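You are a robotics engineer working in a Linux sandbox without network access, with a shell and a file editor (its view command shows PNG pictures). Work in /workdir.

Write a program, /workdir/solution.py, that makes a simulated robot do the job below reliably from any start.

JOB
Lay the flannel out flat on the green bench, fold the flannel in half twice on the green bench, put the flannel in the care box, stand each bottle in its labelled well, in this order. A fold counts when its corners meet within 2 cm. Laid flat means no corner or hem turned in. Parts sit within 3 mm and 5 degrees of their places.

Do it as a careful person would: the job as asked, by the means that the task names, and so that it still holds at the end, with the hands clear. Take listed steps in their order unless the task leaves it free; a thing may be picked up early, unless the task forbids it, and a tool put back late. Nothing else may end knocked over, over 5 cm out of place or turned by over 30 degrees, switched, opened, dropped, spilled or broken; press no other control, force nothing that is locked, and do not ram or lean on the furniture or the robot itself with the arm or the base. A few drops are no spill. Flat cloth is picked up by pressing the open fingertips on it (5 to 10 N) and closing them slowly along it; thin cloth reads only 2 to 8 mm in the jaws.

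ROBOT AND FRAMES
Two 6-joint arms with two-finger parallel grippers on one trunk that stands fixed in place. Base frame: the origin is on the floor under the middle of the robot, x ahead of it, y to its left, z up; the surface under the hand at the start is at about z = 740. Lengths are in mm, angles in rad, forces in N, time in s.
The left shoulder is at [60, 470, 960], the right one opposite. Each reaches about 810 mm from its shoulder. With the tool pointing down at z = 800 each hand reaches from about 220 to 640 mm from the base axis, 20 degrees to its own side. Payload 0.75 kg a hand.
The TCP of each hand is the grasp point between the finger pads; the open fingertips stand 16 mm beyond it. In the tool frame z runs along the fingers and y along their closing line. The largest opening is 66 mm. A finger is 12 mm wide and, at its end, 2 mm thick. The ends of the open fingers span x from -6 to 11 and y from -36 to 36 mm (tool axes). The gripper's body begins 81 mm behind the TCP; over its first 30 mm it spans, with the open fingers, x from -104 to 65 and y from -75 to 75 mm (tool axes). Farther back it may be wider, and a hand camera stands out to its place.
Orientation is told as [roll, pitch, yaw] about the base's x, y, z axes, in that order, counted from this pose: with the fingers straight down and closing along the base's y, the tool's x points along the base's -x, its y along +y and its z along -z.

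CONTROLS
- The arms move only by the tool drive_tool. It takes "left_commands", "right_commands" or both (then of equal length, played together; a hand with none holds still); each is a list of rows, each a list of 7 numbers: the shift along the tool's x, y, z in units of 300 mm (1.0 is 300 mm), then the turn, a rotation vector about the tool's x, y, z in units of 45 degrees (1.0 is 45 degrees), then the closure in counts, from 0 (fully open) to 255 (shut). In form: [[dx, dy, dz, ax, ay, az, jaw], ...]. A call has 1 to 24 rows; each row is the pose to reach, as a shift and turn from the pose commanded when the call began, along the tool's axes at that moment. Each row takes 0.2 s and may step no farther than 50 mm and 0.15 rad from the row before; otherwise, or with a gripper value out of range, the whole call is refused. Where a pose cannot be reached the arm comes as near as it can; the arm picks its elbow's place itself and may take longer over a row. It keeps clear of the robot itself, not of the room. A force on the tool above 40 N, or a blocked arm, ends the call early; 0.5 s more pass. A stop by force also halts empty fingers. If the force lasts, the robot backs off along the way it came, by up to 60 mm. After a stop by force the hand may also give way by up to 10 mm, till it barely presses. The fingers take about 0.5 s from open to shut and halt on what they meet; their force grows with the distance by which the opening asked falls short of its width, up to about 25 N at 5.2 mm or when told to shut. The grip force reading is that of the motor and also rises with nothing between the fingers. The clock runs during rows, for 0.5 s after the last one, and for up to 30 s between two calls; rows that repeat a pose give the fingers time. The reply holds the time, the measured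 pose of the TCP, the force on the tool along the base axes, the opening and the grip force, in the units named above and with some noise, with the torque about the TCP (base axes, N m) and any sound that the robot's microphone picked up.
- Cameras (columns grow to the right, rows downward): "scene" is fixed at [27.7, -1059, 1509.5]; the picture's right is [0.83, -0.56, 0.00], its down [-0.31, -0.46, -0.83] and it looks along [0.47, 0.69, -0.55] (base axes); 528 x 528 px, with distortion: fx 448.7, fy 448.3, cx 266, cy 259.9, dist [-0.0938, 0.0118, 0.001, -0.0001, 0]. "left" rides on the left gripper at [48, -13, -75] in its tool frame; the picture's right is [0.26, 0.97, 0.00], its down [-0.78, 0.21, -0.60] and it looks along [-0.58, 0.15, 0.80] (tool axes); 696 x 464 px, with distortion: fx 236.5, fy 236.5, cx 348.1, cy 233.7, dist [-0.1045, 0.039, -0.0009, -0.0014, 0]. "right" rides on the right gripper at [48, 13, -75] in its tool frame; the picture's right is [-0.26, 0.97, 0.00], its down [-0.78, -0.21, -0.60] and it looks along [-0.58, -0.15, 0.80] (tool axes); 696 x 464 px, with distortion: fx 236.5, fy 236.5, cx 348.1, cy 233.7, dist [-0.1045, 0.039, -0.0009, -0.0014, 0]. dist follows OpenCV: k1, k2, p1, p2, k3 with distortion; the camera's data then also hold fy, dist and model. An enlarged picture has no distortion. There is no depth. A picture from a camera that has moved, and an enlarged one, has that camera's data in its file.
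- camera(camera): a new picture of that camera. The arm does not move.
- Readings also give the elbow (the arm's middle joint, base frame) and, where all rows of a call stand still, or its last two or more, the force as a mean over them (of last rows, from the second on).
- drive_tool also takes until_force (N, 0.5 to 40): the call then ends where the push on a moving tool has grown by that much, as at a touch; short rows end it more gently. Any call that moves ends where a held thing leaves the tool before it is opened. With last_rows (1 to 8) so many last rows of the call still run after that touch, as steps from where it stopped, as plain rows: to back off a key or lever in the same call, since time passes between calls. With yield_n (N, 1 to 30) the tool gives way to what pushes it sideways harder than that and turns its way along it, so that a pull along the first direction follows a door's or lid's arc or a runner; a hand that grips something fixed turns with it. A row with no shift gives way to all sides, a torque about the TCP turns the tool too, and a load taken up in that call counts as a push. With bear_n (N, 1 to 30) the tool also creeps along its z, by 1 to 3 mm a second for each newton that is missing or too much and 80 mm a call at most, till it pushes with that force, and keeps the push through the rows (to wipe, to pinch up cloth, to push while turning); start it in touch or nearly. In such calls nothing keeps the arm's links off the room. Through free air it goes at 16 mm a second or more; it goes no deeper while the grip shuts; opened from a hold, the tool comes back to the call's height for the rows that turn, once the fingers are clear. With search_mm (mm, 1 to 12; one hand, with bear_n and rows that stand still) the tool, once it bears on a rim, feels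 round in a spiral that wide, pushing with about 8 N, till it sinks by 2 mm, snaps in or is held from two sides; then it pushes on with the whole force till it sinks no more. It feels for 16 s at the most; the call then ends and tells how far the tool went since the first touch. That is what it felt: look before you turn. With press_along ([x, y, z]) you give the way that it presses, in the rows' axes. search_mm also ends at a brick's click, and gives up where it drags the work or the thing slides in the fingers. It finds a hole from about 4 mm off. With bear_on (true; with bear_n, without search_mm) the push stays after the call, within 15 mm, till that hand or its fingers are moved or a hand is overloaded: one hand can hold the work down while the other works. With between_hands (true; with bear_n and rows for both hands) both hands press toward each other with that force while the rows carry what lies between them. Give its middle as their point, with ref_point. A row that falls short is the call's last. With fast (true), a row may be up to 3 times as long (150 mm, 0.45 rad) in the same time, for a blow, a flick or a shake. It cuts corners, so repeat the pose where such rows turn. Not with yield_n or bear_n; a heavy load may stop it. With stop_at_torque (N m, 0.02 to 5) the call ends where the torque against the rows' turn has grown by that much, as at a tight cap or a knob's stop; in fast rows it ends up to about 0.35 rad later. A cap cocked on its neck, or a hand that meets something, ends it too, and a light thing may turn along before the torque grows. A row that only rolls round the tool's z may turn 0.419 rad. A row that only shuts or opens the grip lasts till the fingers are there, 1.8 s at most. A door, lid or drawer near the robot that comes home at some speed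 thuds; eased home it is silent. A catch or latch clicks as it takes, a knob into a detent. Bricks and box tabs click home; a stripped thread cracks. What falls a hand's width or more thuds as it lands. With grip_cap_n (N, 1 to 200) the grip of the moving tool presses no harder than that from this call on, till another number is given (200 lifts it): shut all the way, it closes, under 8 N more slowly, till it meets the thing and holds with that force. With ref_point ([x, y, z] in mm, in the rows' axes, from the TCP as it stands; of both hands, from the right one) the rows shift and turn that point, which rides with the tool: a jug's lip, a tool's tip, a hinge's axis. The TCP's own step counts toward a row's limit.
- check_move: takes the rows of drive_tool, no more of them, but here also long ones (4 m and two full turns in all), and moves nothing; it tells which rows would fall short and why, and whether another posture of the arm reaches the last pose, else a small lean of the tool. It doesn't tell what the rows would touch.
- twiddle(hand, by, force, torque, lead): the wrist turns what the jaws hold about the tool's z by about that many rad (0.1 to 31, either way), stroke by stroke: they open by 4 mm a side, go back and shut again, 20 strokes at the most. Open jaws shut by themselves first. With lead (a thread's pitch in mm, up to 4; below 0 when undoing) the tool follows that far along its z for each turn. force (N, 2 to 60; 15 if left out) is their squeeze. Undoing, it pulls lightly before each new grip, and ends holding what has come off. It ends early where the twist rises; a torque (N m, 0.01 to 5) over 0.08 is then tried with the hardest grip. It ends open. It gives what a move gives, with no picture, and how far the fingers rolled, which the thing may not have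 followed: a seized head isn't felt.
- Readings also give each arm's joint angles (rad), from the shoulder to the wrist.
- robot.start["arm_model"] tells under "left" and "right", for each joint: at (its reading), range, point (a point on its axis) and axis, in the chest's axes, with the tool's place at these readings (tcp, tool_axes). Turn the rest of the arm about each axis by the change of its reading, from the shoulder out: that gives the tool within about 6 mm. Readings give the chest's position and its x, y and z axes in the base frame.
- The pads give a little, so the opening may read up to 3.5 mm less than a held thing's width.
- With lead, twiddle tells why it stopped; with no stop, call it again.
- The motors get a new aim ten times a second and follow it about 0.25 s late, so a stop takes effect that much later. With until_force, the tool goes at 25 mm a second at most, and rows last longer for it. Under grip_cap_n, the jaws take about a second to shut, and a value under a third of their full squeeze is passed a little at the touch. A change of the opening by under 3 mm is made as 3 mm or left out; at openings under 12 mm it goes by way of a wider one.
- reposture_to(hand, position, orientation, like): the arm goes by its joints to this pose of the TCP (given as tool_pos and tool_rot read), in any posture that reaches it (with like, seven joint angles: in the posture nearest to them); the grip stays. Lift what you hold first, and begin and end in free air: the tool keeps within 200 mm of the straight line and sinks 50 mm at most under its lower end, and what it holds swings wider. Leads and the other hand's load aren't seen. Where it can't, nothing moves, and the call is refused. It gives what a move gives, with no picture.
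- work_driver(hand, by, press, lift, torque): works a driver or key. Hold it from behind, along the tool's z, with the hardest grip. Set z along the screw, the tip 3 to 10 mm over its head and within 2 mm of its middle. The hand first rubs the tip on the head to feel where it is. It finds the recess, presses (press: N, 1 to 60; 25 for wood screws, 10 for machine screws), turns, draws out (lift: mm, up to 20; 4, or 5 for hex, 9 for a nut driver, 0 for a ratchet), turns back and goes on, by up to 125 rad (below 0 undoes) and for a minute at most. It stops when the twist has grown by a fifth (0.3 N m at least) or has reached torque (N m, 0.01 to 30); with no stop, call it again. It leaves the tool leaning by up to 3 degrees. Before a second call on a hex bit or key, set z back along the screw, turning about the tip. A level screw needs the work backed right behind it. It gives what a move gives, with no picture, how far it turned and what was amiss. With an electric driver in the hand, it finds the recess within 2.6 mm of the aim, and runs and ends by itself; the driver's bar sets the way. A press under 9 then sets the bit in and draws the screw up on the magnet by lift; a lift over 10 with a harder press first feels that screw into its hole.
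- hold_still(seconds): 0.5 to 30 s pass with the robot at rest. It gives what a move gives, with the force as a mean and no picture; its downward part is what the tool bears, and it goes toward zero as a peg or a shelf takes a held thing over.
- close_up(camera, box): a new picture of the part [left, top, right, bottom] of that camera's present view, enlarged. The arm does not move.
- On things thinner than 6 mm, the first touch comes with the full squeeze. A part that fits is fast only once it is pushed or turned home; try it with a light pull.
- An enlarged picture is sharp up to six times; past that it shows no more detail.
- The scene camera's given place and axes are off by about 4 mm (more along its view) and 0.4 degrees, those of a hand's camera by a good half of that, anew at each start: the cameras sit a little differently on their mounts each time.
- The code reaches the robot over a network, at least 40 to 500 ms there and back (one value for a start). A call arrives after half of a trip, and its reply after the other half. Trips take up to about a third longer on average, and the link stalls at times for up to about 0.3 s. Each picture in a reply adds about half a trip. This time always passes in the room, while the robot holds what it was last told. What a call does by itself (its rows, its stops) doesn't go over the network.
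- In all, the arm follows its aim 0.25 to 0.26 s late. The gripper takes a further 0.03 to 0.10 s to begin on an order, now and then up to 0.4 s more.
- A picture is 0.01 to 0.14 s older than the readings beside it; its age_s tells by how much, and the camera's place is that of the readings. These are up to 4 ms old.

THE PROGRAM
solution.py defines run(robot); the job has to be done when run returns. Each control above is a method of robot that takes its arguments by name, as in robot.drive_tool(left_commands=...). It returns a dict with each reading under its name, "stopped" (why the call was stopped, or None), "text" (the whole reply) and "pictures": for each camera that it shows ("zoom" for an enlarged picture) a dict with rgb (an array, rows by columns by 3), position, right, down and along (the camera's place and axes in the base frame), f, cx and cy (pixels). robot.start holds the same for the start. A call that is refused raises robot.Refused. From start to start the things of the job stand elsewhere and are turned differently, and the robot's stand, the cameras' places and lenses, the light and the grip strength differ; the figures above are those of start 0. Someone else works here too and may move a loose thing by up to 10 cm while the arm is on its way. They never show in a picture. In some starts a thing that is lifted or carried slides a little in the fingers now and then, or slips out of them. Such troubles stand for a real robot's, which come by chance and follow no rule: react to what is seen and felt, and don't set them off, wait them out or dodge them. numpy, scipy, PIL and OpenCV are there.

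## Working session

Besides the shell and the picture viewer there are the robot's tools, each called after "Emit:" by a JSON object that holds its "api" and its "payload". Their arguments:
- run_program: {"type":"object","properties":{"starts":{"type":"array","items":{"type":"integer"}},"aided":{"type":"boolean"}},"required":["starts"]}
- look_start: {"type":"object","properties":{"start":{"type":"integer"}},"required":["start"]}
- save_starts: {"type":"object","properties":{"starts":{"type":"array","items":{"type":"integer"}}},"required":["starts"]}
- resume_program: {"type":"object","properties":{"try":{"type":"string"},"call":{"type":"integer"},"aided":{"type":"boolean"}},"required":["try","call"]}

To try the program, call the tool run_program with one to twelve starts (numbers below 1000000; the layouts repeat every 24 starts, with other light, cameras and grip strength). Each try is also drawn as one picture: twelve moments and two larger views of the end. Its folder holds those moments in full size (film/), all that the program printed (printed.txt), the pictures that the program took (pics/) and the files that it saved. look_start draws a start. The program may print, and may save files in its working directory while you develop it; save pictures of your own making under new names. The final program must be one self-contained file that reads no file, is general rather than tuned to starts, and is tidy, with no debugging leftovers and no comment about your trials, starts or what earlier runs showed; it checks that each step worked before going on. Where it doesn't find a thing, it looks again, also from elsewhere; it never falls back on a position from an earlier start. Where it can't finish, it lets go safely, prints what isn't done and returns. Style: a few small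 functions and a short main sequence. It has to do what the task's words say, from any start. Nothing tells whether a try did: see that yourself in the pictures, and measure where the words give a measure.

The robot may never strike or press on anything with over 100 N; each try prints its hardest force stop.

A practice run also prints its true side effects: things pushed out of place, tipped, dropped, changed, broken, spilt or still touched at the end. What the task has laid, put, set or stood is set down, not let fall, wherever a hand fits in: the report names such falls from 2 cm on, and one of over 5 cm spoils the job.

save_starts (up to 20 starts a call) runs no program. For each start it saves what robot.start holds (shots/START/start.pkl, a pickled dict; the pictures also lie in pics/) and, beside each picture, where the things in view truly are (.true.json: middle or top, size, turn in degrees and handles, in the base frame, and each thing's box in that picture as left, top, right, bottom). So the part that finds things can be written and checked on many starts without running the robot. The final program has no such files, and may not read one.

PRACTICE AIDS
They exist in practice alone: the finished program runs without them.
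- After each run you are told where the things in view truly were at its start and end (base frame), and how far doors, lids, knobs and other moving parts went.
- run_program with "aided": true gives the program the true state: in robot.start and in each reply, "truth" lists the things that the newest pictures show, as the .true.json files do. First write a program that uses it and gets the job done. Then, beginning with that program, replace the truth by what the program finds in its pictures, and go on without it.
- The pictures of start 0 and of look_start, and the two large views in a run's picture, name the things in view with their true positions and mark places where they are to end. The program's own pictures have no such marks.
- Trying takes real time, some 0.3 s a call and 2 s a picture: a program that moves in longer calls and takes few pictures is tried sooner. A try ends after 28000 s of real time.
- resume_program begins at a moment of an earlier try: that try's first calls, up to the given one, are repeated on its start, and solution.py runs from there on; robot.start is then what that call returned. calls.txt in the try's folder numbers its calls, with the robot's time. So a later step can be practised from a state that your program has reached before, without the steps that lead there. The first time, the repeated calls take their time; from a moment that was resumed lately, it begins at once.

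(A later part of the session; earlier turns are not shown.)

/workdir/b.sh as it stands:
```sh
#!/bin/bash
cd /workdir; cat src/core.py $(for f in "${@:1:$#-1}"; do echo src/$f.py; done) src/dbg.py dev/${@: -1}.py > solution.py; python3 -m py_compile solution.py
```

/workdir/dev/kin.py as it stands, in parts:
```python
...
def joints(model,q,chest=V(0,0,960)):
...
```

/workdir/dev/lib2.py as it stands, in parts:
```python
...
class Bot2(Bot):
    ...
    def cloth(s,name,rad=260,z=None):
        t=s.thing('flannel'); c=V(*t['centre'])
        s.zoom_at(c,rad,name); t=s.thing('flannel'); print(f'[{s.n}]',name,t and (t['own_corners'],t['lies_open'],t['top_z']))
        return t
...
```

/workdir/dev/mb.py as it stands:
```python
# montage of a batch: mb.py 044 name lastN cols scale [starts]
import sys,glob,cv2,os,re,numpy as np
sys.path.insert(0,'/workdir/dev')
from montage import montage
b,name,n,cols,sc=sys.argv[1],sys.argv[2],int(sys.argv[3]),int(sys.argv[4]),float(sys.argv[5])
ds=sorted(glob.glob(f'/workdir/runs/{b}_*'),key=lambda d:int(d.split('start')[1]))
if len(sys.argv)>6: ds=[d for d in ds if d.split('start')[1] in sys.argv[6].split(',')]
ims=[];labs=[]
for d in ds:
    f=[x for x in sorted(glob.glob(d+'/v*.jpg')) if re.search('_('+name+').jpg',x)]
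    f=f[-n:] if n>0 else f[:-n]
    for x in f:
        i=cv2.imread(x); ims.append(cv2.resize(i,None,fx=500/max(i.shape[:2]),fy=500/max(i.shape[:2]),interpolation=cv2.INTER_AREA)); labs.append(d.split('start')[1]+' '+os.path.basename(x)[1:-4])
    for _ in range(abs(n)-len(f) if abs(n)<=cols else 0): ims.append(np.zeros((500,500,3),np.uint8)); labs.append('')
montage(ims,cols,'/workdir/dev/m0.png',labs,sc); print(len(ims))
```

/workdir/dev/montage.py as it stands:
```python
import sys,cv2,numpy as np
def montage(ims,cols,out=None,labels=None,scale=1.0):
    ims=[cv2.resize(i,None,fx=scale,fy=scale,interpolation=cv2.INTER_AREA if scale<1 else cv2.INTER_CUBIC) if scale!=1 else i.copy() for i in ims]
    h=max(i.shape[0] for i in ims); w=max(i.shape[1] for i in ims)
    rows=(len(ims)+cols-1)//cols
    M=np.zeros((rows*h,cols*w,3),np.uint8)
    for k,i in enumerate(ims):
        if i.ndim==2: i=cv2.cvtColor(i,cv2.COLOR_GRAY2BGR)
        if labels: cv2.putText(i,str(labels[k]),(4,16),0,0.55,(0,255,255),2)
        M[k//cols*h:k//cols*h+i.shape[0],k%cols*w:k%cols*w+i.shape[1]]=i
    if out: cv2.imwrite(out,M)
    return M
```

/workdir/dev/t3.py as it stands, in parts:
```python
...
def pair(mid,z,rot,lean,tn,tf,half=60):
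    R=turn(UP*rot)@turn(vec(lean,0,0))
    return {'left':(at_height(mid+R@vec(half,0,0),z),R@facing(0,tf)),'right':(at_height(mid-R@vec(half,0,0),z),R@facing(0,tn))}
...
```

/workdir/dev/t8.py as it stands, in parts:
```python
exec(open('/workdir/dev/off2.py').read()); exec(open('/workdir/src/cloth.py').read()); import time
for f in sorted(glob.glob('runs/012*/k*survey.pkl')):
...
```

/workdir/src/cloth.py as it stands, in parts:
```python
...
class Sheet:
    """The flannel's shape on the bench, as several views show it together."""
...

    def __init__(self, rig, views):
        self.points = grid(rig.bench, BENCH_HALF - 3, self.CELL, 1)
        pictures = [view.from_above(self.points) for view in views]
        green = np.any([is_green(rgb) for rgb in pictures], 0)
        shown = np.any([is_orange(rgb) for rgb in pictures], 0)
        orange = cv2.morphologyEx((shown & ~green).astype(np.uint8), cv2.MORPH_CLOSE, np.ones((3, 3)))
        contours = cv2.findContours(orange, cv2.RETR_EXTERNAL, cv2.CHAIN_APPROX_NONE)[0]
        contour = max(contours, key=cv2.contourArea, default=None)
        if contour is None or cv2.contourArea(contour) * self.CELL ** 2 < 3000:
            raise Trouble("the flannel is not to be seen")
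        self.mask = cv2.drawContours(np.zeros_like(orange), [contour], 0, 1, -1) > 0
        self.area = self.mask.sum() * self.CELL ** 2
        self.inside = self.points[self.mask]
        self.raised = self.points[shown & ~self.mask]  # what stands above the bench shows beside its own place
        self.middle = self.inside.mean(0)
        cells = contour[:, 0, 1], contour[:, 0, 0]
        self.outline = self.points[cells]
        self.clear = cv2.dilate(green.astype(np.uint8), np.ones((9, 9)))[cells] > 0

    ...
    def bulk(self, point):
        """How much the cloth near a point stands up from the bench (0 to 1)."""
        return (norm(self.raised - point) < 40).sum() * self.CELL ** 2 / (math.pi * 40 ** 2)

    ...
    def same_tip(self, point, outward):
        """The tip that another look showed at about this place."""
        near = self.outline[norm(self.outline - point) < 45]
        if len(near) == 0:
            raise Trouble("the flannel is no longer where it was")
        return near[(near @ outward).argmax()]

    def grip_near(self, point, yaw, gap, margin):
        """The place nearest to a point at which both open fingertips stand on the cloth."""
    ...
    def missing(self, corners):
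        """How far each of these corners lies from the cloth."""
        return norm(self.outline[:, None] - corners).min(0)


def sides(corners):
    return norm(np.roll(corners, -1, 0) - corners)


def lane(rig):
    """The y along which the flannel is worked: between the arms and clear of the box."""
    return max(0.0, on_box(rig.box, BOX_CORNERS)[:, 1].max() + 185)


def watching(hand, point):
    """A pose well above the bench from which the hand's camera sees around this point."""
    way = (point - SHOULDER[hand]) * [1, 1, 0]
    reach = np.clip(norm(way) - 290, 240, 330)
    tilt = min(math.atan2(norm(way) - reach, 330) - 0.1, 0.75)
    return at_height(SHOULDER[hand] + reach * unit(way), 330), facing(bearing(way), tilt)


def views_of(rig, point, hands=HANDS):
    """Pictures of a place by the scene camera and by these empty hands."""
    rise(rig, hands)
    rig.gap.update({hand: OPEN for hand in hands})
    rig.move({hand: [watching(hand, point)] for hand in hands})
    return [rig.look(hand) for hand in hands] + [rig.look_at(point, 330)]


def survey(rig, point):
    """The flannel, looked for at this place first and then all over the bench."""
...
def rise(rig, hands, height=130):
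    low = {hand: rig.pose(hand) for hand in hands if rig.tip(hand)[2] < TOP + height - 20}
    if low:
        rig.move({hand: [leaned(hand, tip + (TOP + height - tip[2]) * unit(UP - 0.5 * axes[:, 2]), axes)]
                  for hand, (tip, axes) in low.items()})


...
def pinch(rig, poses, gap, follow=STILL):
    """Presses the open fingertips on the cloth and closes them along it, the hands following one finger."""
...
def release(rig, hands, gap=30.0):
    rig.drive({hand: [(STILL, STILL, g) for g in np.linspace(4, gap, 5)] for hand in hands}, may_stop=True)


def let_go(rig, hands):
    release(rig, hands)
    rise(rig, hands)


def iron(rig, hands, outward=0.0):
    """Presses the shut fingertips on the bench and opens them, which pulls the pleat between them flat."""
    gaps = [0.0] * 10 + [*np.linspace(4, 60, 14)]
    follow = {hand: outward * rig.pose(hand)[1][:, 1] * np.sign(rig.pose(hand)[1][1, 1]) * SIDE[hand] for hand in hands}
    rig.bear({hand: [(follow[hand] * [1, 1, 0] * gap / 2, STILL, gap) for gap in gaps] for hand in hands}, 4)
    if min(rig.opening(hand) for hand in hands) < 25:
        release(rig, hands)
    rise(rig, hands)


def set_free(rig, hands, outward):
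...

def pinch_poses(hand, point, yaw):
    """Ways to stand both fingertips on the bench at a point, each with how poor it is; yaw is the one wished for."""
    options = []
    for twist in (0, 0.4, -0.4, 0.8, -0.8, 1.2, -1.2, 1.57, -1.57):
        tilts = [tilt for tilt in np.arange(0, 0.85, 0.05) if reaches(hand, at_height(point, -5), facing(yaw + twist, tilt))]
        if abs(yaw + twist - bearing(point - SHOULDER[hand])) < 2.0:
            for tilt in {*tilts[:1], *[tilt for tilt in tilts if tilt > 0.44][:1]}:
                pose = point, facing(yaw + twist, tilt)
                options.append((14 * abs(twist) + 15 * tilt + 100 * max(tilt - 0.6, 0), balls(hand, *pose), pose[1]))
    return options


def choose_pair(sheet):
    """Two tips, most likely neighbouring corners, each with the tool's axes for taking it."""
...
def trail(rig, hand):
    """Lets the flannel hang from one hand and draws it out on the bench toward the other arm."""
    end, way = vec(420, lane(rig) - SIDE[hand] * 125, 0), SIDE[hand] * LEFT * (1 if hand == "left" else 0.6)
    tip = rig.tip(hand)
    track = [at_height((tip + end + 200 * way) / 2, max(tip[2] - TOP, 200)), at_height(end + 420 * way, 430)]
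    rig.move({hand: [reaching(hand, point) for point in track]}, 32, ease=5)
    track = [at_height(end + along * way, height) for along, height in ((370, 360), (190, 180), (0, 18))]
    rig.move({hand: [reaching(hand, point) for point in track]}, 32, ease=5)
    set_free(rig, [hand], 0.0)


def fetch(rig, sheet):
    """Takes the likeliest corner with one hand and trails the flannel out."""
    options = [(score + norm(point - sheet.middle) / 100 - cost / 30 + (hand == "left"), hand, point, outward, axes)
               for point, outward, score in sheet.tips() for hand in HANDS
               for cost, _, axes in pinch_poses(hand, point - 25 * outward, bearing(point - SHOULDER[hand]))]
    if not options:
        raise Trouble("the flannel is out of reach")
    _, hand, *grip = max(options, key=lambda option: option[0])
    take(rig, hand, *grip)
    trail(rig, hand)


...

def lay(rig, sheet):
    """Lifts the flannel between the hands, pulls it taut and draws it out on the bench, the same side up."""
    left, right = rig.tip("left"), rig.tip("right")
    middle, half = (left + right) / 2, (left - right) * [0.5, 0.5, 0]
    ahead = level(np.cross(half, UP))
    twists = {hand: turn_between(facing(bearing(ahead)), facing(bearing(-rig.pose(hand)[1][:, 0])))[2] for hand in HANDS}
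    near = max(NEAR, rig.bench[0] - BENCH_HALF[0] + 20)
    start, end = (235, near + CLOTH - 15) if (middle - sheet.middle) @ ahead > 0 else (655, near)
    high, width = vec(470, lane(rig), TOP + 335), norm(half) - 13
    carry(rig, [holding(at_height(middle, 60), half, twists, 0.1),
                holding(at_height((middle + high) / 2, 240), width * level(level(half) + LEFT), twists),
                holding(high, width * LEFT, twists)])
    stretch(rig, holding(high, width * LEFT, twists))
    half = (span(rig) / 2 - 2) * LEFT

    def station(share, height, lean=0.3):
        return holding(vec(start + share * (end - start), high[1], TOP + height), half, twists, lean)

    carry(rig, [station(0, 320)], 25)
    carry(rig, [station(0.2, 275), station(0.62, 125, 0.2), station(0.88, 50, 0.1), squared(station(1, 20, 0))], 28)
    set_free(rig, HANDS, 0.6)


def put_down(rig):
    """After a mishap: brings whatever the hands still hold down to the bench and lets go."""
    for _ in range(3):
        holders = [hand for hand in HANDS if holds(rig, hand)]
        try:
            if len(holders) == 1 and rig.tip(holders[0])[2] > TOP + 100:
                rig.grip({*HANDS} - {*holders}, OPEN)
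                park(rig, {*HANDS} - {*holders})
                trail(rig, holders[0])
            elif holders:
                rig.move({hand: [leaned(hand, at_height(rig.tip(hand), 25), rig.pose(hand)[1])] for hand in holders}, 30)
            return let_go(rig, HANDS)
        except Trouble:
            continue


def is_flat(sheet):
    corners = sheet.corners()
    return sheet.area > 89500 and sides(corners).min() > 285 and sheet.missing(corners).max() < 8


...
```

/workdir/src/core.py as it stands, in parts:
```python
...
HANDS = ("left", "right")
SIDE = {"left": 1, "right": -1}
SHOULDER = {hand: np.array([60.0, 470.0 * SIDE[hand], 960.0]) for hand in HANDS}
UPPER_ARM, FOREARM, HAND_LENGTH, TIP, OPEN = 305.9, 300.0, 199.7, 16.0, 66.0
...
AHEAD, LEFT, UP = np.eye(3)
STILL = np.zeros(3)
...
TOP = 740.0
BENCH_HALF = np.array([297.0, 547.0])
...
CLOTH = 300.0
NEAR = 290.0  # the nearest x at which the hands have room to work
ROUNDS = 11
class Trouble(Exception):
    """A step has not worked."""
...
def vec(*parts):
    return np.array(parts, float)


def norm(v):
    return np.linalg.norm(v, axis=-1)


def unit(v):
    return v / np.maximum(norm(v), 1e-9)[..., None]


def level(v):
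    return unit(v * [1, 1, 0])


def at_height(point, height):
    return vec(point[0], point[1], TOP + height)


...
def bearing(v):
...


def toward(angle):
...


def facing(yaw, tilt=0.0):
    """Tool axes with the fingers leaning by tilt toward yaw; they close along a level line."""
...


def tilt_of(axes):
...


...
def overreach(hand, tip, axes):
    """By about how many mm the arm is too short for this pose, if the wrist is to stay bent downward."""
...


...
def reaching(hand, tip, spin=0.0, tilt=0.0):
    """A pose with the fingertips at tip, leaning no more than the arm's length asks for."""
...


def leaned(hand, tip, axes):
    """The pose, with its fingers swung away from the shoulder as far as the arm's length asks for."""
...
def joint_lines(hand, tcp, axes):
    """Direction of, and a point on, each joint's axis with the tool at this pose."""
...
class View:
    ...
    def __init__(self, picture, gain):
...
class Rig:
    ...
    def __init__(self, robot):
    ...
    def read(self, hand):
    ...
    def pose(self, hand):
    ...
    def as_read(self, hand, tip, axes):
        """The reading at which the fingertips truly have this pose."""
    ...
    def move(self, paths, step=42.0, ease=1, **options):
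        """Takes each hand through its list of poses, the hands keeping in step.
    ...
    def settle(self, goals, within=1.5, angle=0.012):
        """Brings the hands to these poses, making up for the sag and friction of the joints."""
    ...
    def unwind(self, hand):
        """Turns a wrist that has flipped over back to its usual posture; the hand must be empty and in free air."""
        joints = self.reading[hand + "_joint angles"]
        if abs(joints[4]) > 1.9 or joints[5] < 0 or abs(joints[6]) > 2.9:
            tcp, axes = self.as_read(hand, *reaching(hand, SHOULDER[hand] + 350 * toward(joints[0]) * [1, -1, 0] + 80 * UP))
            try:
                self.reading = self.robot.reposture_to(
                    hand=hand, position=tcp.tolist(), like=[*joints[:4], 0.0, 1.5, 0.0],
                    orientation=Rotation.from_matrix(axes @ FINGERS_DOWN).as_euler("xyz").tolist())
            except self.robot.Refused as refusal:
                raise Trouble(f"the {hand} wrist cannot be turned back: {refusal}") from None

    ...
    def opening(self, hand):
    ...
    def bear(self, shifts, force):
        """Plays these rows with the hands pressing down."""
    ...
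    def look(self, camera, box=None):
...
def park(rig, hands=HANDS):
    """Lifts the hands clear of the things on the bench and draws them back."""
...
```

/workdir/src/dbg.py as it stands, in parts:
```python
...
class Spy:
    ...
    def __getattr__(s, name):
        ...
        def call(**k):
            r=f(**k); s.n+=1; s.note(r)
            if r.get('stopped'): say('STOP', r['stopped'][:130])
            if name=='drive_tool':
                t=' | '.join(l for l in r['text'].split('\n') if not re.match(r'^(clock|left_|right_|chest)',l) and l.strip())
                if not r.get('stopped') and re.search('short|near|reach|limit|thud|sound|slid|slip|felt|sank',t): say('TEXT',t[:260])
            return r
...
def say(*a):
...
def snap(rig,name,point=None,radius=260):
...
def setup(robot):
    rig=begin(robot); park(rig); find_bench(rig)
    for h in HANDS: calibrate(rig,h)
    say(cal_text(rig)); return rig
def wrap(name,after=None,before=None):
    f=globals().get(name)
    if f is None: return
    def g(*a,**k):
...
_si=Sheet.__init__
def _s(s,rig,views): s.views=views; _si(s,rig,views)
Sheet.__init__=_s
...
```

```bash
cd /workdir && python3 - <<'E'
p='src/core.py'; s=open(p).read()
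s=s.replace('''            tcp, axes = self.as_read(hand, *reaching(hand, SHOULDER[hand] + 350 * toward(joints[0]) * [1, -1, 0] + 80 * UP))
''','''            way = toward(-SIDE[hand] * np.clip(joints[0], -0.8, 0.8))
            tcp, axes = self.as_read(hand, *reaching(hand, SHOULDER[hand] + 350 * way + 80 * UP))
''')
open(p,'w').write(s)

p='src/cloth.py'; s=open(p).read()
s=s.replace('''    def __init__(self, rig, views):
        self.points''','''    def __init__(self, rig, views, earlier=None):
        self.points''')
s=s.replace('''        orange = cv2.morphologyEx((shown & ~green).astype(np.uint8), cv2.MORPH_CLOSE, np.ones((3, 3)))
''','''        orange = (shown if earlier is None else shown | earlier.mask) & ~green
        orange = cv2.morphologyEx(orange.astype(np.uint8), cv2.MORPH_CLOSE, np.ones((3, 3)))
''')
s=s.replace('''    rise(rig, hands)
    rig.gap.update({hand: OPEN for hand in hands})
    rig.move({hand: [watching(hand, point)] for hand in hands})
''','''    rise(rig, hands)
    for hand in hands:
        rig.unwind(hand)
        rig.gap[hand] = OPEN
    rig.move({hand: [watching(hand, point)] for hand in hands})
''')
a=s.index('def iron('); b=s.index('def pinch_poses(')
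s=s[:a]+'''def iron(rig, ways):
    """Presses the shut fingertips on the cloth and opens them, the hands following the finger that goes this way."""
    gaps = [0.0] * 10 + [*np.linspace(4, 60, 14)]
    lines = {hand: level(rig.pose(hand)[1][:, 1]) for hand in ways}
    rig.bear({hand: [(lines[hand] * (lines[hand] @ way) * gap / 2, STILL, gap) for gap in gaps]
              for hand, way in ways.items()}, 4)
    if min(rig.opening(hand) for hand in ways) < 25:
        release(rig, ways)
    rise(rig, ways)


def take(rig, sheet, hand, point, outward, axes):
    """Pinches the cloth by one of its tips, after a close look."""
    for gap, margin in ((38, 4), (52, 7)):
        rig.gap[hand] = OPEN
        rig.move({hand: [(at_height(point - 25 * outward, 0) + 120 * unit(UP - axes[:, 2]), axes)]})
        sheet = Sheet(rig, [rig.look(hand)], sheet)
        point = sheet.same_tip(point, outward)
        place = sheet.grip_near(point, bearing(-axes[:, 0]), gap, margin)
        if pinch(rig, {hand: (place, axes)}, gap, 0.8 * axes[:, 1] * (unit(place - point) @ axes[:, 1])):
            return
        let_go(rig, [hand])
    raise Trouble("the fingers do not get hold of the flannel")


'''+s[b:]
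s=s.replace("    take(rig, hand, *grip)\n","    take(rig, sheet, hand, *grip)\n")
s=s.replace('''    end, way = vec(420, lane(rig) - SIDE[hand] * 125, 0), SIDE[hand] * LEFT * (1 if hand == "left" else 0.6)
''','''    end = vec(max(410, near_edge(rig) + 140), -SIDE[hand] * 45, 0)
    way = SIDE[hand] * LEFT * (1 if hand == "left" else 0.4)
''')
s=s.replace("at_height(end + 420 * way, 430)]","at_height(end + 420 * way, 410)]")
s=s.replace("    set_free(rig, [hand], 0.0)\n","    iron(rig, {hand: STILL})\n")
s=s.replace('''def watching(hand''','''def near_edge(rig):
    return rig.bench[0] - BENCH_HALF[0]


def watching(hand''')
s=s.replace('''def lay(rig, sheet):
    """Lifts the flannel between the hands, pulls it taut and draws it out on the bench, the same side up."""''','''def lay(rig, sheet, turn_over):
    """Lifts the flannel between the hands, pulls it taut and draws it out on the bench."""''')
s=s.replace('''    near = max(NEAR, rig.bench[0] - BENCH_HALF[0] + 20)
    start, end = (235, near + CLOTH - 15) if (middle - sheet.middle) @ ahead > 0 else (655, near)
''','''    near = max(NEAR, near_edge(rig) + 25)
    outward = ((middle - sheet.middle) @ ahead > 0) != turn_over
    start, end = (max(235, near_edge(rig)), near + CLOTH - 20) if outward else (655, near)
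''')
s=s.replace('''    set_free(rig, HANDS, 0.6)
''','''    if turn_over:
        let_go(rig, HANDS)
    else:
        iron(rig, {hand: 0.6 * SIDE[hand] * LEFT for hand in HANDS})
''')
s=s.replace('''                rig.move({hand: [leaned(hand, at_height(rig.tip(hand), 25), rig.pose(hand)[1])] for hand in holders}, 30)
''','''                shift = AHEAD * (near_edge(rig) + 170 - rig.tip(holders[0])[0]) * (rig.tip(holders[0])[2] > TOP + 100)
                rig.move({hand: [leaned(hand, tip, rig.pose(hand)[1])
                                 for tip in (rig.tip(hand) + shift, at_height(rig.tip(hand) + shift, 25))]
                          for hand in holders}, 30)
''')
a=s.index('def is_flat(')
s=s[:a]+'''def smooth(rig, point, way):
    """Irons the cloth from a point in this direction."""
    options = [(cost, hand, axes) for hand in HANDS for side in (-1, 1)
               for cost, _, axes in pinch_poses(hand, point, bearing(np.cross(way, side * UP)))]
    if options:
        _, hand, axes = min(options, key=lambda option: option[0] + norm(point - SHOULDER[option[1]]) / 20)
        rig.gap[hand] = 0.0
        point = point - 4 * level(point - SHOULDER[hand])
        rig.move({hand: [(at_height(point, height), axes) for height in (110, 32)]})
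        rig.settle({hand: (at_height(point, 24), axes)}, 2.5, 0.04)
        iron(rig, {hand: way})
        rig.move({hand: [watching(hand, point)]})


def flaws(sheet):
    """The numbers of the corners that are not flat."""
    corners = sheet.corners()
    return np.flatnonzero((sheet.missing(corners) > 7) | (np.array([sheet.bulk(point) for point in corners]) > 0.07))


def mend(rig, sheet, crosswise):
    """Irons each crumpled corner outward, along its diagonal or along both of its hems."""
    corners = sheet.corners()
    for k in flaws(sheet):
        hems = unit(corners[k] - corners[[k - 1, k - 3]])
        depth = 26 + 1.2 * sheet.missing(corners)[k]
        for way, aside in zip(hems, hems[::-1]) if crosswise else [(unit(hems.sum(0)), STILL)]:
            smooth(rig, corners[k] - depth * way - 16 * aside, way)


def is_spread(sheet):
    """Whether the flannel has its full length and width."""
    return (np.sort(sides(sheet.corners())) > [284, 284, 303, 303]).all() and sheet.area > 89500


def flatten(rig):
    """Shakes the flannel out and smooths it till it lies flat, and returns its shape."""
    place, mends, open_lays = vec(450, lane(rig) + 120, TOP), 0, 0
    for _ in range(ROUNDS):
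        sheet = survey(rig, place)
        place = vec(450, lane(rig), TOP)
        if is_spread(sheet) and len(flaws(sheet)) == 0:
            return sheet
        try:
            if sheet.area > 86000 and len(flaws(sheet)) and sheet.missing(sheet.corners()).max() < 35 and mends < 2:
                mends += 1
                mend(rig, sheet, crosswise=mends == 2)
            elif pair := choose_pair(sheet):
                mends, open_lays = 0, open_lays + 1 if sheet.area > 65000 else 0
                for hand in HANDS:
                    take(rig, sheet, hand, *pair[hand])
                lay(rig, sheet, turn_over=open_lays % 3 == 2)
            else:
                fetch(rig, sheet)
        except Trouble:
            put_down(rig)
    raise Trouble("the flannel does not lie flat")
'''
open(p,'w').write(s)

p='src/dbg.py'; s=open(p).read()
s=s.replace('''def _s(s,rig,views): s.views=views; _si(s,rig,views)''','''def _s(s,rig,views,*a): s.views=views; _si(s,rig,views,*a)''')
s=s.replace('''            if r.get('stopped'): say(''','''            for h in HANDS:
                j=r.get(h+'_joint angles')
                if j and name=='drive_tool' and h+'_commands' in k and (abs(j[4])>1.9 or abs(j[5])<.12 or j[5]<0 or abs(j[6])>2.8): say('WRIST',h,j,r[h+'_tool_pos'])
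            if name=='reposture_to': say('REPOSTURE',k['hand'],r[k['hand']+'_joint angles'])
            if r.get('stopped'): say(''')
s+='''wrap('lay',None,lambda rig,s,turn_over: say('lay flip' if turn_over else 'lay'))
wrap('mend',None,lambda rig,s,crosswise: say('mend',flaws(s),crosswise))
'''
open(p,'w').write(s)
E
cat > dev/f1.py <<'E'
def run(robot):
    rig=setup(robot)
    try: flatten(rig); say('FLAT')
    except Trouble: survey(rig,vec(460,lane(rig),TOP))
    park(rig); snap(rig,'end')
E
./b.sh cloth f1; python3 -m pyflakes solution.py 2>/dev/null | head; grep -n "set_free\|VARIANT" solution.py
cat > dev/wr.py <<'E'
# wrist joints along a path
def wrist(hand,tip,axes):
    d,p=joint_lines(hand,tip-TIP*axes[:,2],axes); f=d[3]; across=d[1]; z=axes[:,2]
    c=np.cross(f,z); j5=math.atan2(norm(c),f@z); j4=math.atan2(np.cross(across,unit(c))@f,across@unit(c))
    return round(j4,2),round(j5,2)
E
python3 - <<'E'
exec(open('/workdir/src/core.py').read()); exec(open('/workdir/src/cloth.py').read()); exec(open('/workdir/dev/wr.py').read())
for x in (410,441):
  end=vec(x,-45,0); way=LEFT
  print([(wrist('left',*reaching('left',at_height(end+a*way,h))),round(overreach('left',*reaching('left',at_height(end+a*way,h))))) for a,h in ((420,410),(370,360),(190,180),(0,18),(0,-5))])
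for x,y in ((570,115),(570,65),(606,65),(606,115)):
    print(x,y,[(round(o[0]),round(tilt_of(o[2]),2),wrist('left',vec(x,y,TOP),o[2])) for o in sorted(pinch_poses('left',vec(x,y,TOP),0),key=lambda o:o[0])[:3]])
print([(wrist('left',*leaned('left',vec(655,y,TOP+h),facing(0)))) for y in (115,65) for h in (320,275)])
E
```

```text
[((0.0, 1.95), 0), ((0.0, 1.78), 0), ((-0.0, 1.34), 0), ((0.0, 0.92), 0), ((0.0, 0.76), 0)]
[((-0.0, 2.0), 0), ((-0.0, 1.82), 0), ((-0.0, 1.4), 0), ((0.0, 0.79), 0), ((-0.0, 0.6), 0)]
570 115 [(7, 0.45, (0.42, 0.77)), (11, 0.35, (0.12, 0.76)), (12, 0.45, (0.19, 0.58))]
570 65 [(15, 0.6, (0.42, 0.47)), (19, 0.55, (-0.17, 0.49))]
606 65 []
606 115 [(14, 0.55, (0.23, 0.51)), (20, 0.6, (-0.37, 0.44))]
[(0.0, 0.64), (0.0, 0.69), (0.0, 0.45), (0.0, 0.51)]
```

Emit:
{"api": "run_program", "payload": {"starts": [0,1,3,4,5,6,9,10,11,14,19,21], "aided": true}}

```text
start 0: the program ran to its end; ended at 533 s after 296 calls; force stops 0; side effects: none; picture: runs/047_start0/film.png
truly, at the start (base frame, mm): flannel middle [448.0, 121.0, 763.0], its own corners [[504.0, 111.0, 741.0], [465.0, 24.0, 741.0], [409.0, 71.0, 741.0], [458.0, 191.0, 766.0]], 17% lying open; green bench top [498.0, -180.0, 740.0], turned -90.0 degrees; care box top [368.0, -444.0, 744.0], turned -90.0 degrees; polish bottle middle [713.0, -410.0, 791.0], turned 87.0 degrees; oil bottle middle [665.0, -357.0, 785.0], turned 58.0 degrees; care box middle [368.0, -470.0, 756.0], turned -90.0 degrees
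truly, at the end (base frame, mm): flannel middle [482.0, -14.0, 741.0], its own corners [[327.0, -155.0, 741.0], [322.0, 133.0, 741.0], [637.0, 129.0, 754.0], [633.0, -153.0, 760.0]], 100% lying open; green bench top [498.0, -180.0, 740.0], turned -90.0 degrees; care box top [368.0, -444.0, 744.0], turned -90.0 degrees; polish bottle middle [713.0, -410.0, 791.0], turned 87.0 degrees; oil bottle middle [665.0, -357.0, 785.0], turned 58.0 degrees; blue plug middle [416.0, 490.0, 747.0], turned -90.0 degrees; blue plug middle [416.0, 610.0, 747.0], turned -90.0 degrees; care box middle [368.0, -470.0, 756.0], turned -90.0 degrees

start 1: the program ran to its end; ended at 180 s after 126 calls; force stops 0; side effects: none; picture: runs/047_start1/film.png
truly, at the start (base frame, mm): flannel middle [422.0, 139.0, 761.0], its own corners [[462.0, 102.0, 741.0], [398.0, 39.0, 748.0], [372.0, 92.0, 751.0], [473.0, 277.0, 744.0]], 28% lying open; green bench top [498.0, -80.0, 740.0], turned -90.0 degrees; care box top [368.0, -344.0, 744.0], turned -90.0 degrees; polish bottle middle [543.0, -327.0, 791.0], turned -174.0 degrees; oil bottle middle [656.0, -238.0, 785.0], turned -60.0 degrees; care box middle [368.0, -370.0, 756.0], turned -90.0 degrees
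truly, at the end (base frame, mm): flannel middle [438.0, 11.0, 741.0], its own corners [[594.0, 151.0, 741.0], [584.0, -144.0, 741.0], [283.0, -130.0, 741.0], [285.0, 165.0, 742.0]], 97% lying open; green bench top [498.0, -80.0, 740.0], turned -90.0 degrees; care box top [368.0, -344.0, 744.0], turned -90.0 degrees; polish bottle middle [543.0, -327.0, 791.0], turned -174.0 degrees; oil bottle middle [656.0, -238.0, 785.0], turned -60.0 degrees; blue lead middle [299.0, 650.0, 743.0]; care box middle [368.0, -370.0, 756.0], turned -90.0 degrees; blue plug middle [416.0, 590.0, 747.0], turned -90.0 degrees

start 3: the program ran to its end; ended at 269 s after 170 calls; force stops 0; side effects: none; picture: runs/047_start3/film.png
truly, at the start (base frame, mm): flannel middle [356.0, 153.0, 766.0], its own corners [[402.0, 135.0, 741.0], [339.0, 62.0, 741.0], [317.0, 112.0, 747.0], [369.0, 300.0, 752.0]], 24% lying open; green bench top [498.0, -180.0, 740.0], turned -90.0 degrees; care box top [368.0, -444.0, 744.0], turned -90.0 degrees; polish bottle middle [718.0, -466.0, 791.0], turned -119.0 degrees; oil bottle middle [625.0, -499.0, 785.0], turned -33.0 degrees; care box middle [368.0, -470.0, 756.0], turned -90.0 degrees
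truly, at the end (base frame, mm): flannel middle [454.0, -22.0, 741.0], its own corners [[613.0, 118.0, 741.0], [607.0, -173.0, 741.0], [293.0, -165.0, 746.0], [301.0, 128.0, 741.0]], 100% lying open; green bench top [498.0, -180.0, 740.0], turned -90.0 degrees; care box top [368.0, -444.0, 744.0], turned -90.0 degrees; polish bottle middle [718.0, -466.0, 791.0], turned -119.0 degrees; oil bottle middle [625.0, -499.0, 785.0], turned -33.0 degrees; blue lead middle [299.0, 550.0, 743.0]; blue plug middle [416.0, 490.0, 747.0], turned -90.0 degrees; blue plug middle [416.0, 610.0, 747.0], turned -90.0 degrees; care box middle [368.0, -470.0, 756.0], turned -90.0 degrees; white plug middle [410.0, 659.0, 746.0], turned -90.0 degrees

start 4: the program ran to its end; ended at 685 s after 378 calls; force stops 0; side effects: none; picture: runs/047_start4/film.png
truly, at the start (base frame, mm): flannel middle [460.0, 199.0, 765.0], its own corners [[501.0, 184.0, 741.0], [438.0, 103.0, 741.0], [414.0, 166.0, 742.0], [473.0, 348.0, 742.0]], 24% lying open; green bench top [498.0, -80.0, 740.0], turned -90.0 degrees; care box top [368.0, -344.0, 744.0], turned -90.0 degrees; polish bottle middle [630.0, -526.0, 791.0], turned 46.0 degrees; oil bottle middle [573.0, -292.0, 785.0], turned -140.0 degrees; care box middle [368.0, -370.0, 756.0], turned -90.0 degrees
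truly, at the end (base frame, mm): flannel middle [374.0, 4.0, 743.0], its own corners [[326.0, 122.0, 755.0], [463.0, 131.0, 741.0], [521.0, -143.0, 741.0], [294.0, -123.0, 744.0]], 81% lying open; green bench top [498.0, -80.0, 740.0], turned -90.0 degrees; care box top [368.0, -344.0, 744.0], turned -90.0 degrees; polish bottle middle [630.0, -526.0, 791.0], turned 46.0 degrees; oil bottle middle [573.0, -292.0, 785.0], turned -140.0 degrees; blue plug middle [416.0, 590.0, 747.0], turned -90.0 degrees; blue lead middle [299.0, 650.0, 743.0]; blue plug middle [416.0, 710.0, 747.0], turned -90.0 degrees; white plug middle [409.0, 759.0, 746.0], turned -90.0 degrees; saddle middle [408.0, -880.0, 747.0], turned -95.0 degrees

start 5: the program ran to its end; ended at 403 s after 244 calls; force stops 0; side effects: none; picture: runs/047_start5/film.png
truly, at the start (base frame, mm): flannel middle [389.0, 224.0, 762.0], its own corners [[458.0, 216.0, 741.0], [446.0, 133.0, 750.0], [367.0, 173.0, 741.0], [372.0, 380.0, 750.0]], 28% lying open; green bench top [548.0, -30.0, 740.0], turned -90.0 degrees; care box top [418.0, -294.0, 744.0], turned -90.0 degrees; polish bottle middle [599.0, -290.0, 791.0], turned -104.0 degrees; oil bottle middle [685.0, -476.0, 785.0], turned -107.0 degrees; saddle middle [458.0, -830.0, 747.0], turned -95.0 degrees; saddle middle [508.0, -830.0, 747.0], turned -91.0 degrees; tailpiece middle [523.0, -885.0, 747.0], turned -92.0 degrees; saddle middle [558.0, -830.0, 747.0], turned -87.0 degrees; bridge bar middle [523.0, -945.0, 745.0], turned -88.0 degrees; saddle middle [608.0, -830.0, 747.0], turned -83.0 degrees; wooden thumb rest middle [628.0, -915.0, 748.0], turned -90.0 degrees
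truly, at the end (base frame, mm): flannel middle [471.0, 39.0, 742.0], its own corners [[624.0, -105.0, 747.0], [627.0, 184.0, 741.0], [314.0, 186.0, 743.0], [317.0, -109.0, 742.0]], 99% lying open; green bench top [548.0, -30.0, 740.0], turned -90.0 degrees; care box top [423.0, -322.0, 744.0], turned -85.0 degrees; polish bottle middle [599.0, -290.0, 791.0], turned -104.0 degrees; oil bottle middle [685.0, -476.0, 785.0], turned -107.0 degrees; blue plug middle [466.0, 640.0, 747.0], turned -90.0 degrees; blue lead middle [349.0, 700.0, 743.0]; blue plug middle [466.0, 760.0, 747.0], turned -90.0 degrees

start 6: the program ran to its end; ended at 641 s after 342 calls; force stops 0; side effects: none; picture: runs/047_start6/film.png
truly, at the start (base frame, mm): flannel middle [501.0, 163.0, 764.0], its own corners [[552.0, 144.0, 741.0], [515.0, 48.0, 748.0], [477.0, 132.0, 750.0], [505.0, 312.0, 742.0]], 23% lying open; green bench top [548.0, -130.0, 740.0], turned -90.0 degrees; care box top [418.0, -394.0, 744.0], turned -90.0 degrees; polish bottle middle [671.0, -431.0, 791.0], turned -66.0 degrees; oil bottle middle [664.0, -347.0, 785.0], turned 124.0 degrees; saddle middle [458.0, -930.0, 747.0], turned -95.0 degrees; saddle middle [508.0, -930.0, 747.0], turned -91.0 degrees; saddle middle [558.0, -930.0, 747.0], turned -87.0 degrees; tailpiece middle [523.0, -985.0, 747.0], turned -92.0 degrees; care box middle [418.0, -420.0, 756.0], turned -90.0 degrees
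truly, at the end (base frame, mm): flannel middle [475.0, -23.0, 746.0], its own corners [[554.0, 122.0, 757.0], [510.0, -132.0, 759.0], [404.0, -144.0, 745.0], [344.0, 64.0, 741.0]], 68% lying open; green bench top [548.0, -130.0, 740.0], turned -90.0 degrees; care box top [418.0, -394.0, 744.0], turned -90.0 degrees; polish bottle middle [671.0, -431.0, 791.0], turned -66.0 degrees; oil bottle middle [664.0, -347.0, 785.0], turned 124.0 degrees; blue lead middle [349.0, 600.0, 743.0]; blue plug middle [466.0, 540.0, 747.0], turned -90.0 degrees; blue plug middle [466.0, 660.0, 747.0], turned -90.0 degrees

start 9: the program ran to its end; ended at 576 s after 343 calls; force stops 0; side effects: none; picture: runs/047_start9/film.png
truly, at the start (base frame, mm): flannel middle [495.0, 362.0, 763.0], its own corners [[532.0, 371.0, 741.0], [522.0, 273.0, 741.0], [460.0, 315.0, 741.0], [452.0, 494.0, 742.0]], 25% lying open; green bench top [598.0, 20.0, 740.0], turned -90.0 degrees; care box top [468.0, -244.0, 744.0], turned -90.0 degrees; polish bottle middle [709.0, -231.0, 791.0], turned 159.0 degrees; oil bottle middle [734.0, -336.0, 785.0], turned 10.0 degrees; saddle middle [508.0, -780.0, 747.0], turned -95.0 degrees; height wheel middle [463.0, -845.0, 744.0], turned -90.0 degrees; saddle middle [558.0, -780.0, 747.0], turned -91.0 degrees; tailpiece middle [573.0, -835.0, 747.0], turned -92.0 degrees; saddle middle [608.0, -780.0, 747.0], turned -87.0 degrees; bridge bar middle [573.0, -895.0, 745.0], turned -88.0 degrees; saddle middle [658.0, -780.0, 747.0], turned -83.0 degrees
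truly, at the end (base frame, mm): flannel middle [455.0, 49.0, 742.0], its own corners [[302.0, 187.0, 741.0], [581.0, 206.0, 750.0], [599.0, -103.0, 746.0], [326.0, -116.0, 743.0]], 96% lying open; green bench top [598.0, 20.0, 740.0], turned -90.0 degrees; care box top [468.0, -276.0, 744.0], turned -84.0 degrees; polish bottle middle [709.0, -231.0, 791.0], turned 159.0 degrees; oil bottle middle [734.0, -336.0, 785.0], turned 10.0 degrees; care box middle [471.0, -302.0, 756.0], turned -84.0 degrees; blue lead middle [399.0, 750.0, 743.0]; blue plug middle [516.0, 690.0, 747.0], turned -90.0 degrees

start 10: the program ran to its end; ended at 553 s after 305 calls; force stops 0; side effects: none; picture: runs/047_start10/film.png
truly, at the start (base frame, mm): flannel middle [456.0, 218.0, 766.0], its own corners [[498.0, 197.0, 741.0], [421.0, 123.0, 741.0], [430.0, 179.0, 741.0], [494.0, 366.0, 756.0]], 24% lying open; green bench top [598.0, -80.0, 740.0], turned -90.0 degrees; care box top [468.0, -344.0, 744.0], turned -90.0 degrees; polish bottle middle [757.0, -342.0, 791.0], turned -23.0 degrees; oil bottle middle [651.0, -315.0, 785.0], turned 169.0 degrees; saddle middle [508.0, -880.0, 747.0], turned -95.0 degrees; height wheel middle [463.0, -945.0, 744.0], turned -90.0 degrees; saddle middle [558.0, -880.0, 747.0], turned -91.0 degrees
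truly, at the end (base frame, mm): flannel middle [523.0, 38.0, 744.0], its own corners [[587.0, -146.0, 756.0], [360.0, -39.0, 767.0], [483.0, 236.0, 743.0], [545.0, 128.0, 742.0]], 72% lying open; green bench top [598.0, -80.0, 740.0], turned -90.0 degrees; care box top [467.0, -344.0, 744.0], turned -90.0 degrees; polish bottle middle [757.0, -342.0, 791.0], turned -23.0 degrees; oil bottle middle [651.0, -315.0, 785.0], turned 169.0 degrees; blue lead middle [399.0, 650.0, 743.0]; care box middle [468.0, -370.0, 756.0], turned -90.0 degrees; blue plug middle [516.0, 590.0, 747.0], turned -90.0 degrees

start 11: the program ran to its end; ended at 653 s after 380 calls; force stops 0; side effects: none; picture: runs/047_start11/film.png
truly, at the start (base frame, mm): flannel middle [526.0, 308.0, 762.0], its own corners [[567.0, 295.0, 741.0], [504.0, 212.0, 741.0], [444.0, 307.0, 745.0], [533.0, 444.0, 741.0]], 22% lying open; green bench top [548.0, -30.0, 740.0], turned -90.0 degrees; care box top [418.0, -294.0, 744.0], turned -90.0 degrees; polish bottle middle [657.0, -338.0, 791.0], turned 15.0 degrees; oil bottle middle [662.0, -428.0, 785.0], turned 119.0 degrees; saddle middle [458.0, -830.0, 747.0], turned -95.0 degrees; height wheel middle [413.0, -895.0, 744.0], turned -90.0 degrees; saddle middle [508.0, -830.0, 747.0], turned -91.0 degrees; tailpiece middle [523.0, -885.0, 747.0], turned -92.0 degrees; saddle middle [558.0, -830.0, 747.0], turned -87.0 degrees; bridge bar middle [523.0, -945.0, 745.0], turned -88.0 degrees
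truly, at the end (base frame, mm): flannel middle [449.0, 22.0, 746.0], its own corners [[321.0, 128.0, 741.0], [568.0, 99.0, 741.0], [566.0, -123.0, 741.0], [327.0, -114.0, 760.0]], 77% lying open; green bench top [548.0, -30.0, 740.0], turned -90.0 degrees; care box top [418.0, -294.0, 744.0], turned -90.0 degrees; polish bottle middle [657.0, -338.0, 791.0], turned 15.0 degrees; oil bottle middle [662.0, -428.0, 785.0], turned 119.0 degrees; blue lead middle [349.0, 700.0, 743.0]; care box middle [418.0, -320.0, 756.0], turned -90.0 degrees; blue plug middle [466.0, 640.0, 747.0], turned -90.0 degrees

start 14: the program ran to its end; ended at 281 s after 147 calls; force stops 0; side effects: none; picture: runs/047_start14/film.png
truly, at the start (base frame, mm): flannel middle [449.0, 288.0, 760.0], its own corners [[500.0, 277.0, 741.0], [446.0, 199.0, 741.0], [367.0, 279.0, 749.0], [436.0, 430.0, 741.0]], 23% lying open; green bench top [548.0, 20.0, 740.0], turned -90.0 degrees; care box top [418.0, -244.0, 744.0], turned -90.0 degrees; polish bottle middle [581.0, -433.0, 791.0], turned -155.0 degrees; oil bottle middle [648.0, -292.0, 785.0], turned 88.0 degrees; saddle middle [458.0, -780.0, 747.0], turned -95.0 degrees; height wheel middle [413.0, -845.0, 744.0], turned -90.0 degrees; saddle middle [508.0, -780.0, 747.0], turned -91.0 degrees; tailpiece middle [523.0, -835.0, 747.0], turned -92.0 degrees; saddle middle [558.0, -780.0, 747.0], turned -87.0 degrees; bridge bar middle [523.0, -895.0, 745.0], turned -88.0 degrees; saddle middle [608.0, -780.0, 747.0], turned -83.0 degrees
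truly, at the end (base frame, mm): flannel middle [473.0, 85.0, 741.0], its own corners [[629.0, -63.0, 741.0], [632.0, 227.0, 742.0], [318.0, 232.0, 741.0], [313.0, -62.0, 746.0]], 99% lying open; green bench top [548.0, 20.0, 740.0], turned -90.0 degrees; care box top [423.0, -276.0, 744.0], turned -85.0 degrees; polish bottle middle [581.0, -433.0, 791.0], turned -155.0 degrees; oil bottle middle [648.0, -292.0, 785.0], turned 88.0 degrees; care box middle [425.0, -302.0, 756.0], turned -85.0 degrees; blue lead middle [349.0, 750.0, 743.0]; saddle middle [458.0, -780.0, 747.0], turned -95.0 degrees

start 19: the program ran to its end; ended at 576 s after 299 calls; force stops 1, the hardest at 47 N; side effects: none; picture: runs/047_start19/film.png
truly, at the start (base frame, mm): flannel middle [453.0, 261.0, 764.0], its own corners [[490.0, 243.0, 741.0], [412.0, 181.0, 741.0], [406.0, 224.0, 741.0], [419.0, 387.0, 769.0]], 22% lying open; green bench top [548.0, -30.0, 740.0], turned -90.0 degrees; care box top [418.0, -294.0, 744.0], turned -90.0 degrees; polish bottle middle [687.0, -327.0, 791.0], turned 180.0 degrees; oil bottle middle [577.0, -341.0, 785.0], turned -72.0 degrees; saddle middle [458.0, -830.0, 747.0], turned -95.0 degrees; height wheel middle [413.0, -895.0, 744.0], turned -90.0 degrees; saddle middle [508.0, -830.0, 747.0], turned -91.0 degrees; tailpiece middle [523.0, -885.0, 747.0], turned -92.0 degrees; saddle middle [558.0, -830.0, 747.0], turned -87.0 degrees; bridge bar middle [523.0, -945.0, 745.0], turned -88.0 degrees; saddle middle [608.0, -830.0, 747.0], turned -83.0 degrees
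truly, at the end (base frame, mm): flannel middle [465.0, 86.0, 742.0], its own corners [[628.0, -53.0, 742.0], [339.0, -85.0, 752.0], [300.0, 222.0, 745.0], [580.0, 253.0, 761.0]], 99% lying open; green bench top [548.0, -30.0, 740.0], turned -90.0 degrees; care box top [424.0, -297.0, 744.0], turned -92.0 degrees; polish bottle middle [687.0, -327.0, 791.0], turned 180.0 degrees; oil bottle middle [577.0, -341.0, 785.0], turned -72.0 degrees; care box middle [422.0, -323.0, 756.0], turned -92.0 degrees

start 21: the program ran to its end; ended at 594 s after 314 calls; force stops 0; side effects: none; picture: runs/047_start21/film.png
truly, at the start (base frame, mm): flannel middle [438.0, 212.0, 766.0], its own corners [[482.0, 210.0, 741.0], [453.0, 115.0, 741.0], [422.0, 167.0, 743.0], [412.0, 361.0, 748.0]], 23% lying open; green bench top [548.0, -30.0, 740.0], turned -90.0 degrees; care box top [418.0, -294.0, 744.0], turned -90.0 degrees; polish bottle middle [650.0, -289.0, 791.0], turned 113.0 degrees; oil bottle middle [662.0, -366.0, 785.0], turned -59.0 degrees; saddle middle [458.0, -830.0, 747.0], turned -95.0 degrees; height wheel middle [413.0, -895.0, 744.0], turned -90.0 degrees; saddle middle [508.0, -830.0, 747.0], turned -91.0 degrees; tailpiece middle [523.0, -885.0, 747.0], turned -92.0 degrees; saddle middle [558.0, -830.0, 747.0], turned -87.0 degrees; bridge bar middle [523.0, -945.0, 745.0], turned -88.0 degrees; saddle middle [608.0, -830.0, 747.0], turned -83.0 degrees
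truly, at the end (base frame, mm): flannel middle [403.0, -26.0, 742.0], its own corners [[541.0, -183.0, 746.0], [254.0, -172.0, 750.0], [269.0, 138.0, 741.0], [528.0, 93.0, 741.0]], 97% lying open; green bench top [548.0, -30.0, 740.0], turned -90.0 degrees; care box top [418.0, -294.0, 744.0], turned -90.0 degrees; polish bottle middle [650.0, -289.0, 791.0], turned 113.0 degrees; oil bottle middle [662.0, -366.0, 785.0], turned -59.0 degrees; care box middle [418.0, -320.0, 756.0], turned -90.0 degrees; blue lead middle [349.0, 700.0, 743.0]; blue plug middle [466.0, 640.0, 747.0], turned -90.0 degrees; blue plug middle [466.0, 760.0, 747.0], turned -90.0 degrees
```

```bash
cd /workdir && cat > s.sh <<'E'
#!/bin/bash
# one line per start of a batch
cd /workdir; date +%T
for d in $(ls -dv runs/$1_*); do echo "${d#*start}: $(grep -E 'survey area|\] (lay|mend|trail|FLAT|TROUBLE|REPOST|put_down)' $d/log.txt | sed -E 's/.*open 0?([0-9.]+) .*/\1/; s/.*lay flip/F/; s/.*\] lay/L/; s/.*mend.*/m/; s/.*trail.*/t/; s/.*FLAT/FLAT/; s/.*TROUBLE.*/!/; s/.*REPOST.*/R/; s/.*put_down.*/p/' | tr '\n' ' ')"; done
E
chmod +x s.sh; ./s.sh 047; grep -E 'TROUBLE|STOP|TEXT|WRIST' runs/047_*/log.txt | grep -v -E 'left the tool|not lie flat' | sed 's/runs.047_start//; s/.log.txt//' | cut -c1-150 | head -30; python3 dev/mb.py 047 survey 9 9 0.42 0,4,6,9 | tail -1; cp dev/m0.png dev/m1.png; python3 dev/mb.py 047 survey 9 9 0.42 10,11,19,21
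```

```text
15:48:26
0: .17 t .35 L .77 L .96 m .97 m .97 F .9 L 1.0 m 1.0 m .99 L .99 m ! 1.0 
1: .28 L .52 L .97 FLAT 
3: .24 L .49 L .97 L .97 m 1.0 FLAT 
4: .24 t .39 L .87 L .95 m .98 m .98 F .89 L .85 L .62 L .83 L .86 F ! .81 
5: .28 t .39 L .47 ! p .48 L .86 L .98 m 1.0 m .99 FLAT 
6: .23 t .41 L .59 L .97 m .98 m .97 L .97 F .96 L .89 L .91 F .76 L ! .68 
9: .25 t .5 L .68 L .9 L .95 m .95 m .9 F .8 L .95 m .98 m .99 L ! .96 
10: .24 t .58 L .7 L .89 L .95 m .97 m .97 F .98 m .98 m .91 t .37 L ! .72 
11: .22 t .37 L .48 L .47 t .37 ! p .38 L .46 L .79 L .71 F .57 L .76 L ! .77 
14: .23 t .52 L .69 L .98 m .99 FLAT 
19: .22 t .27 L .57 ! p .56 L .82 L .95 m .97 m .88 F .9 L .98 m 1.0 m ! .99 
21: .23 t .45 L .89 L .99 m .97 m .91 t .45 L .98 m .99 L .96 m .98 m ! .97 
11:[184 t=307 r=630] TROUBLE the fingers do not get hold of the flannel
19:[116 t=207 r=320] STOP stopped in row 1 (right hand): the force on the tool passed its limit at 47 N (the readings are from after the stop); the co
19:[116 t=207 r=320] TROUBLE stopped in row 1 (right hand): the force on the tool passed its limit at 47 N (the readings are from after the stop); the
5:[142 t=216 r=365] TROUBLE the fingers do not get hold of the flannel
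36
36
```

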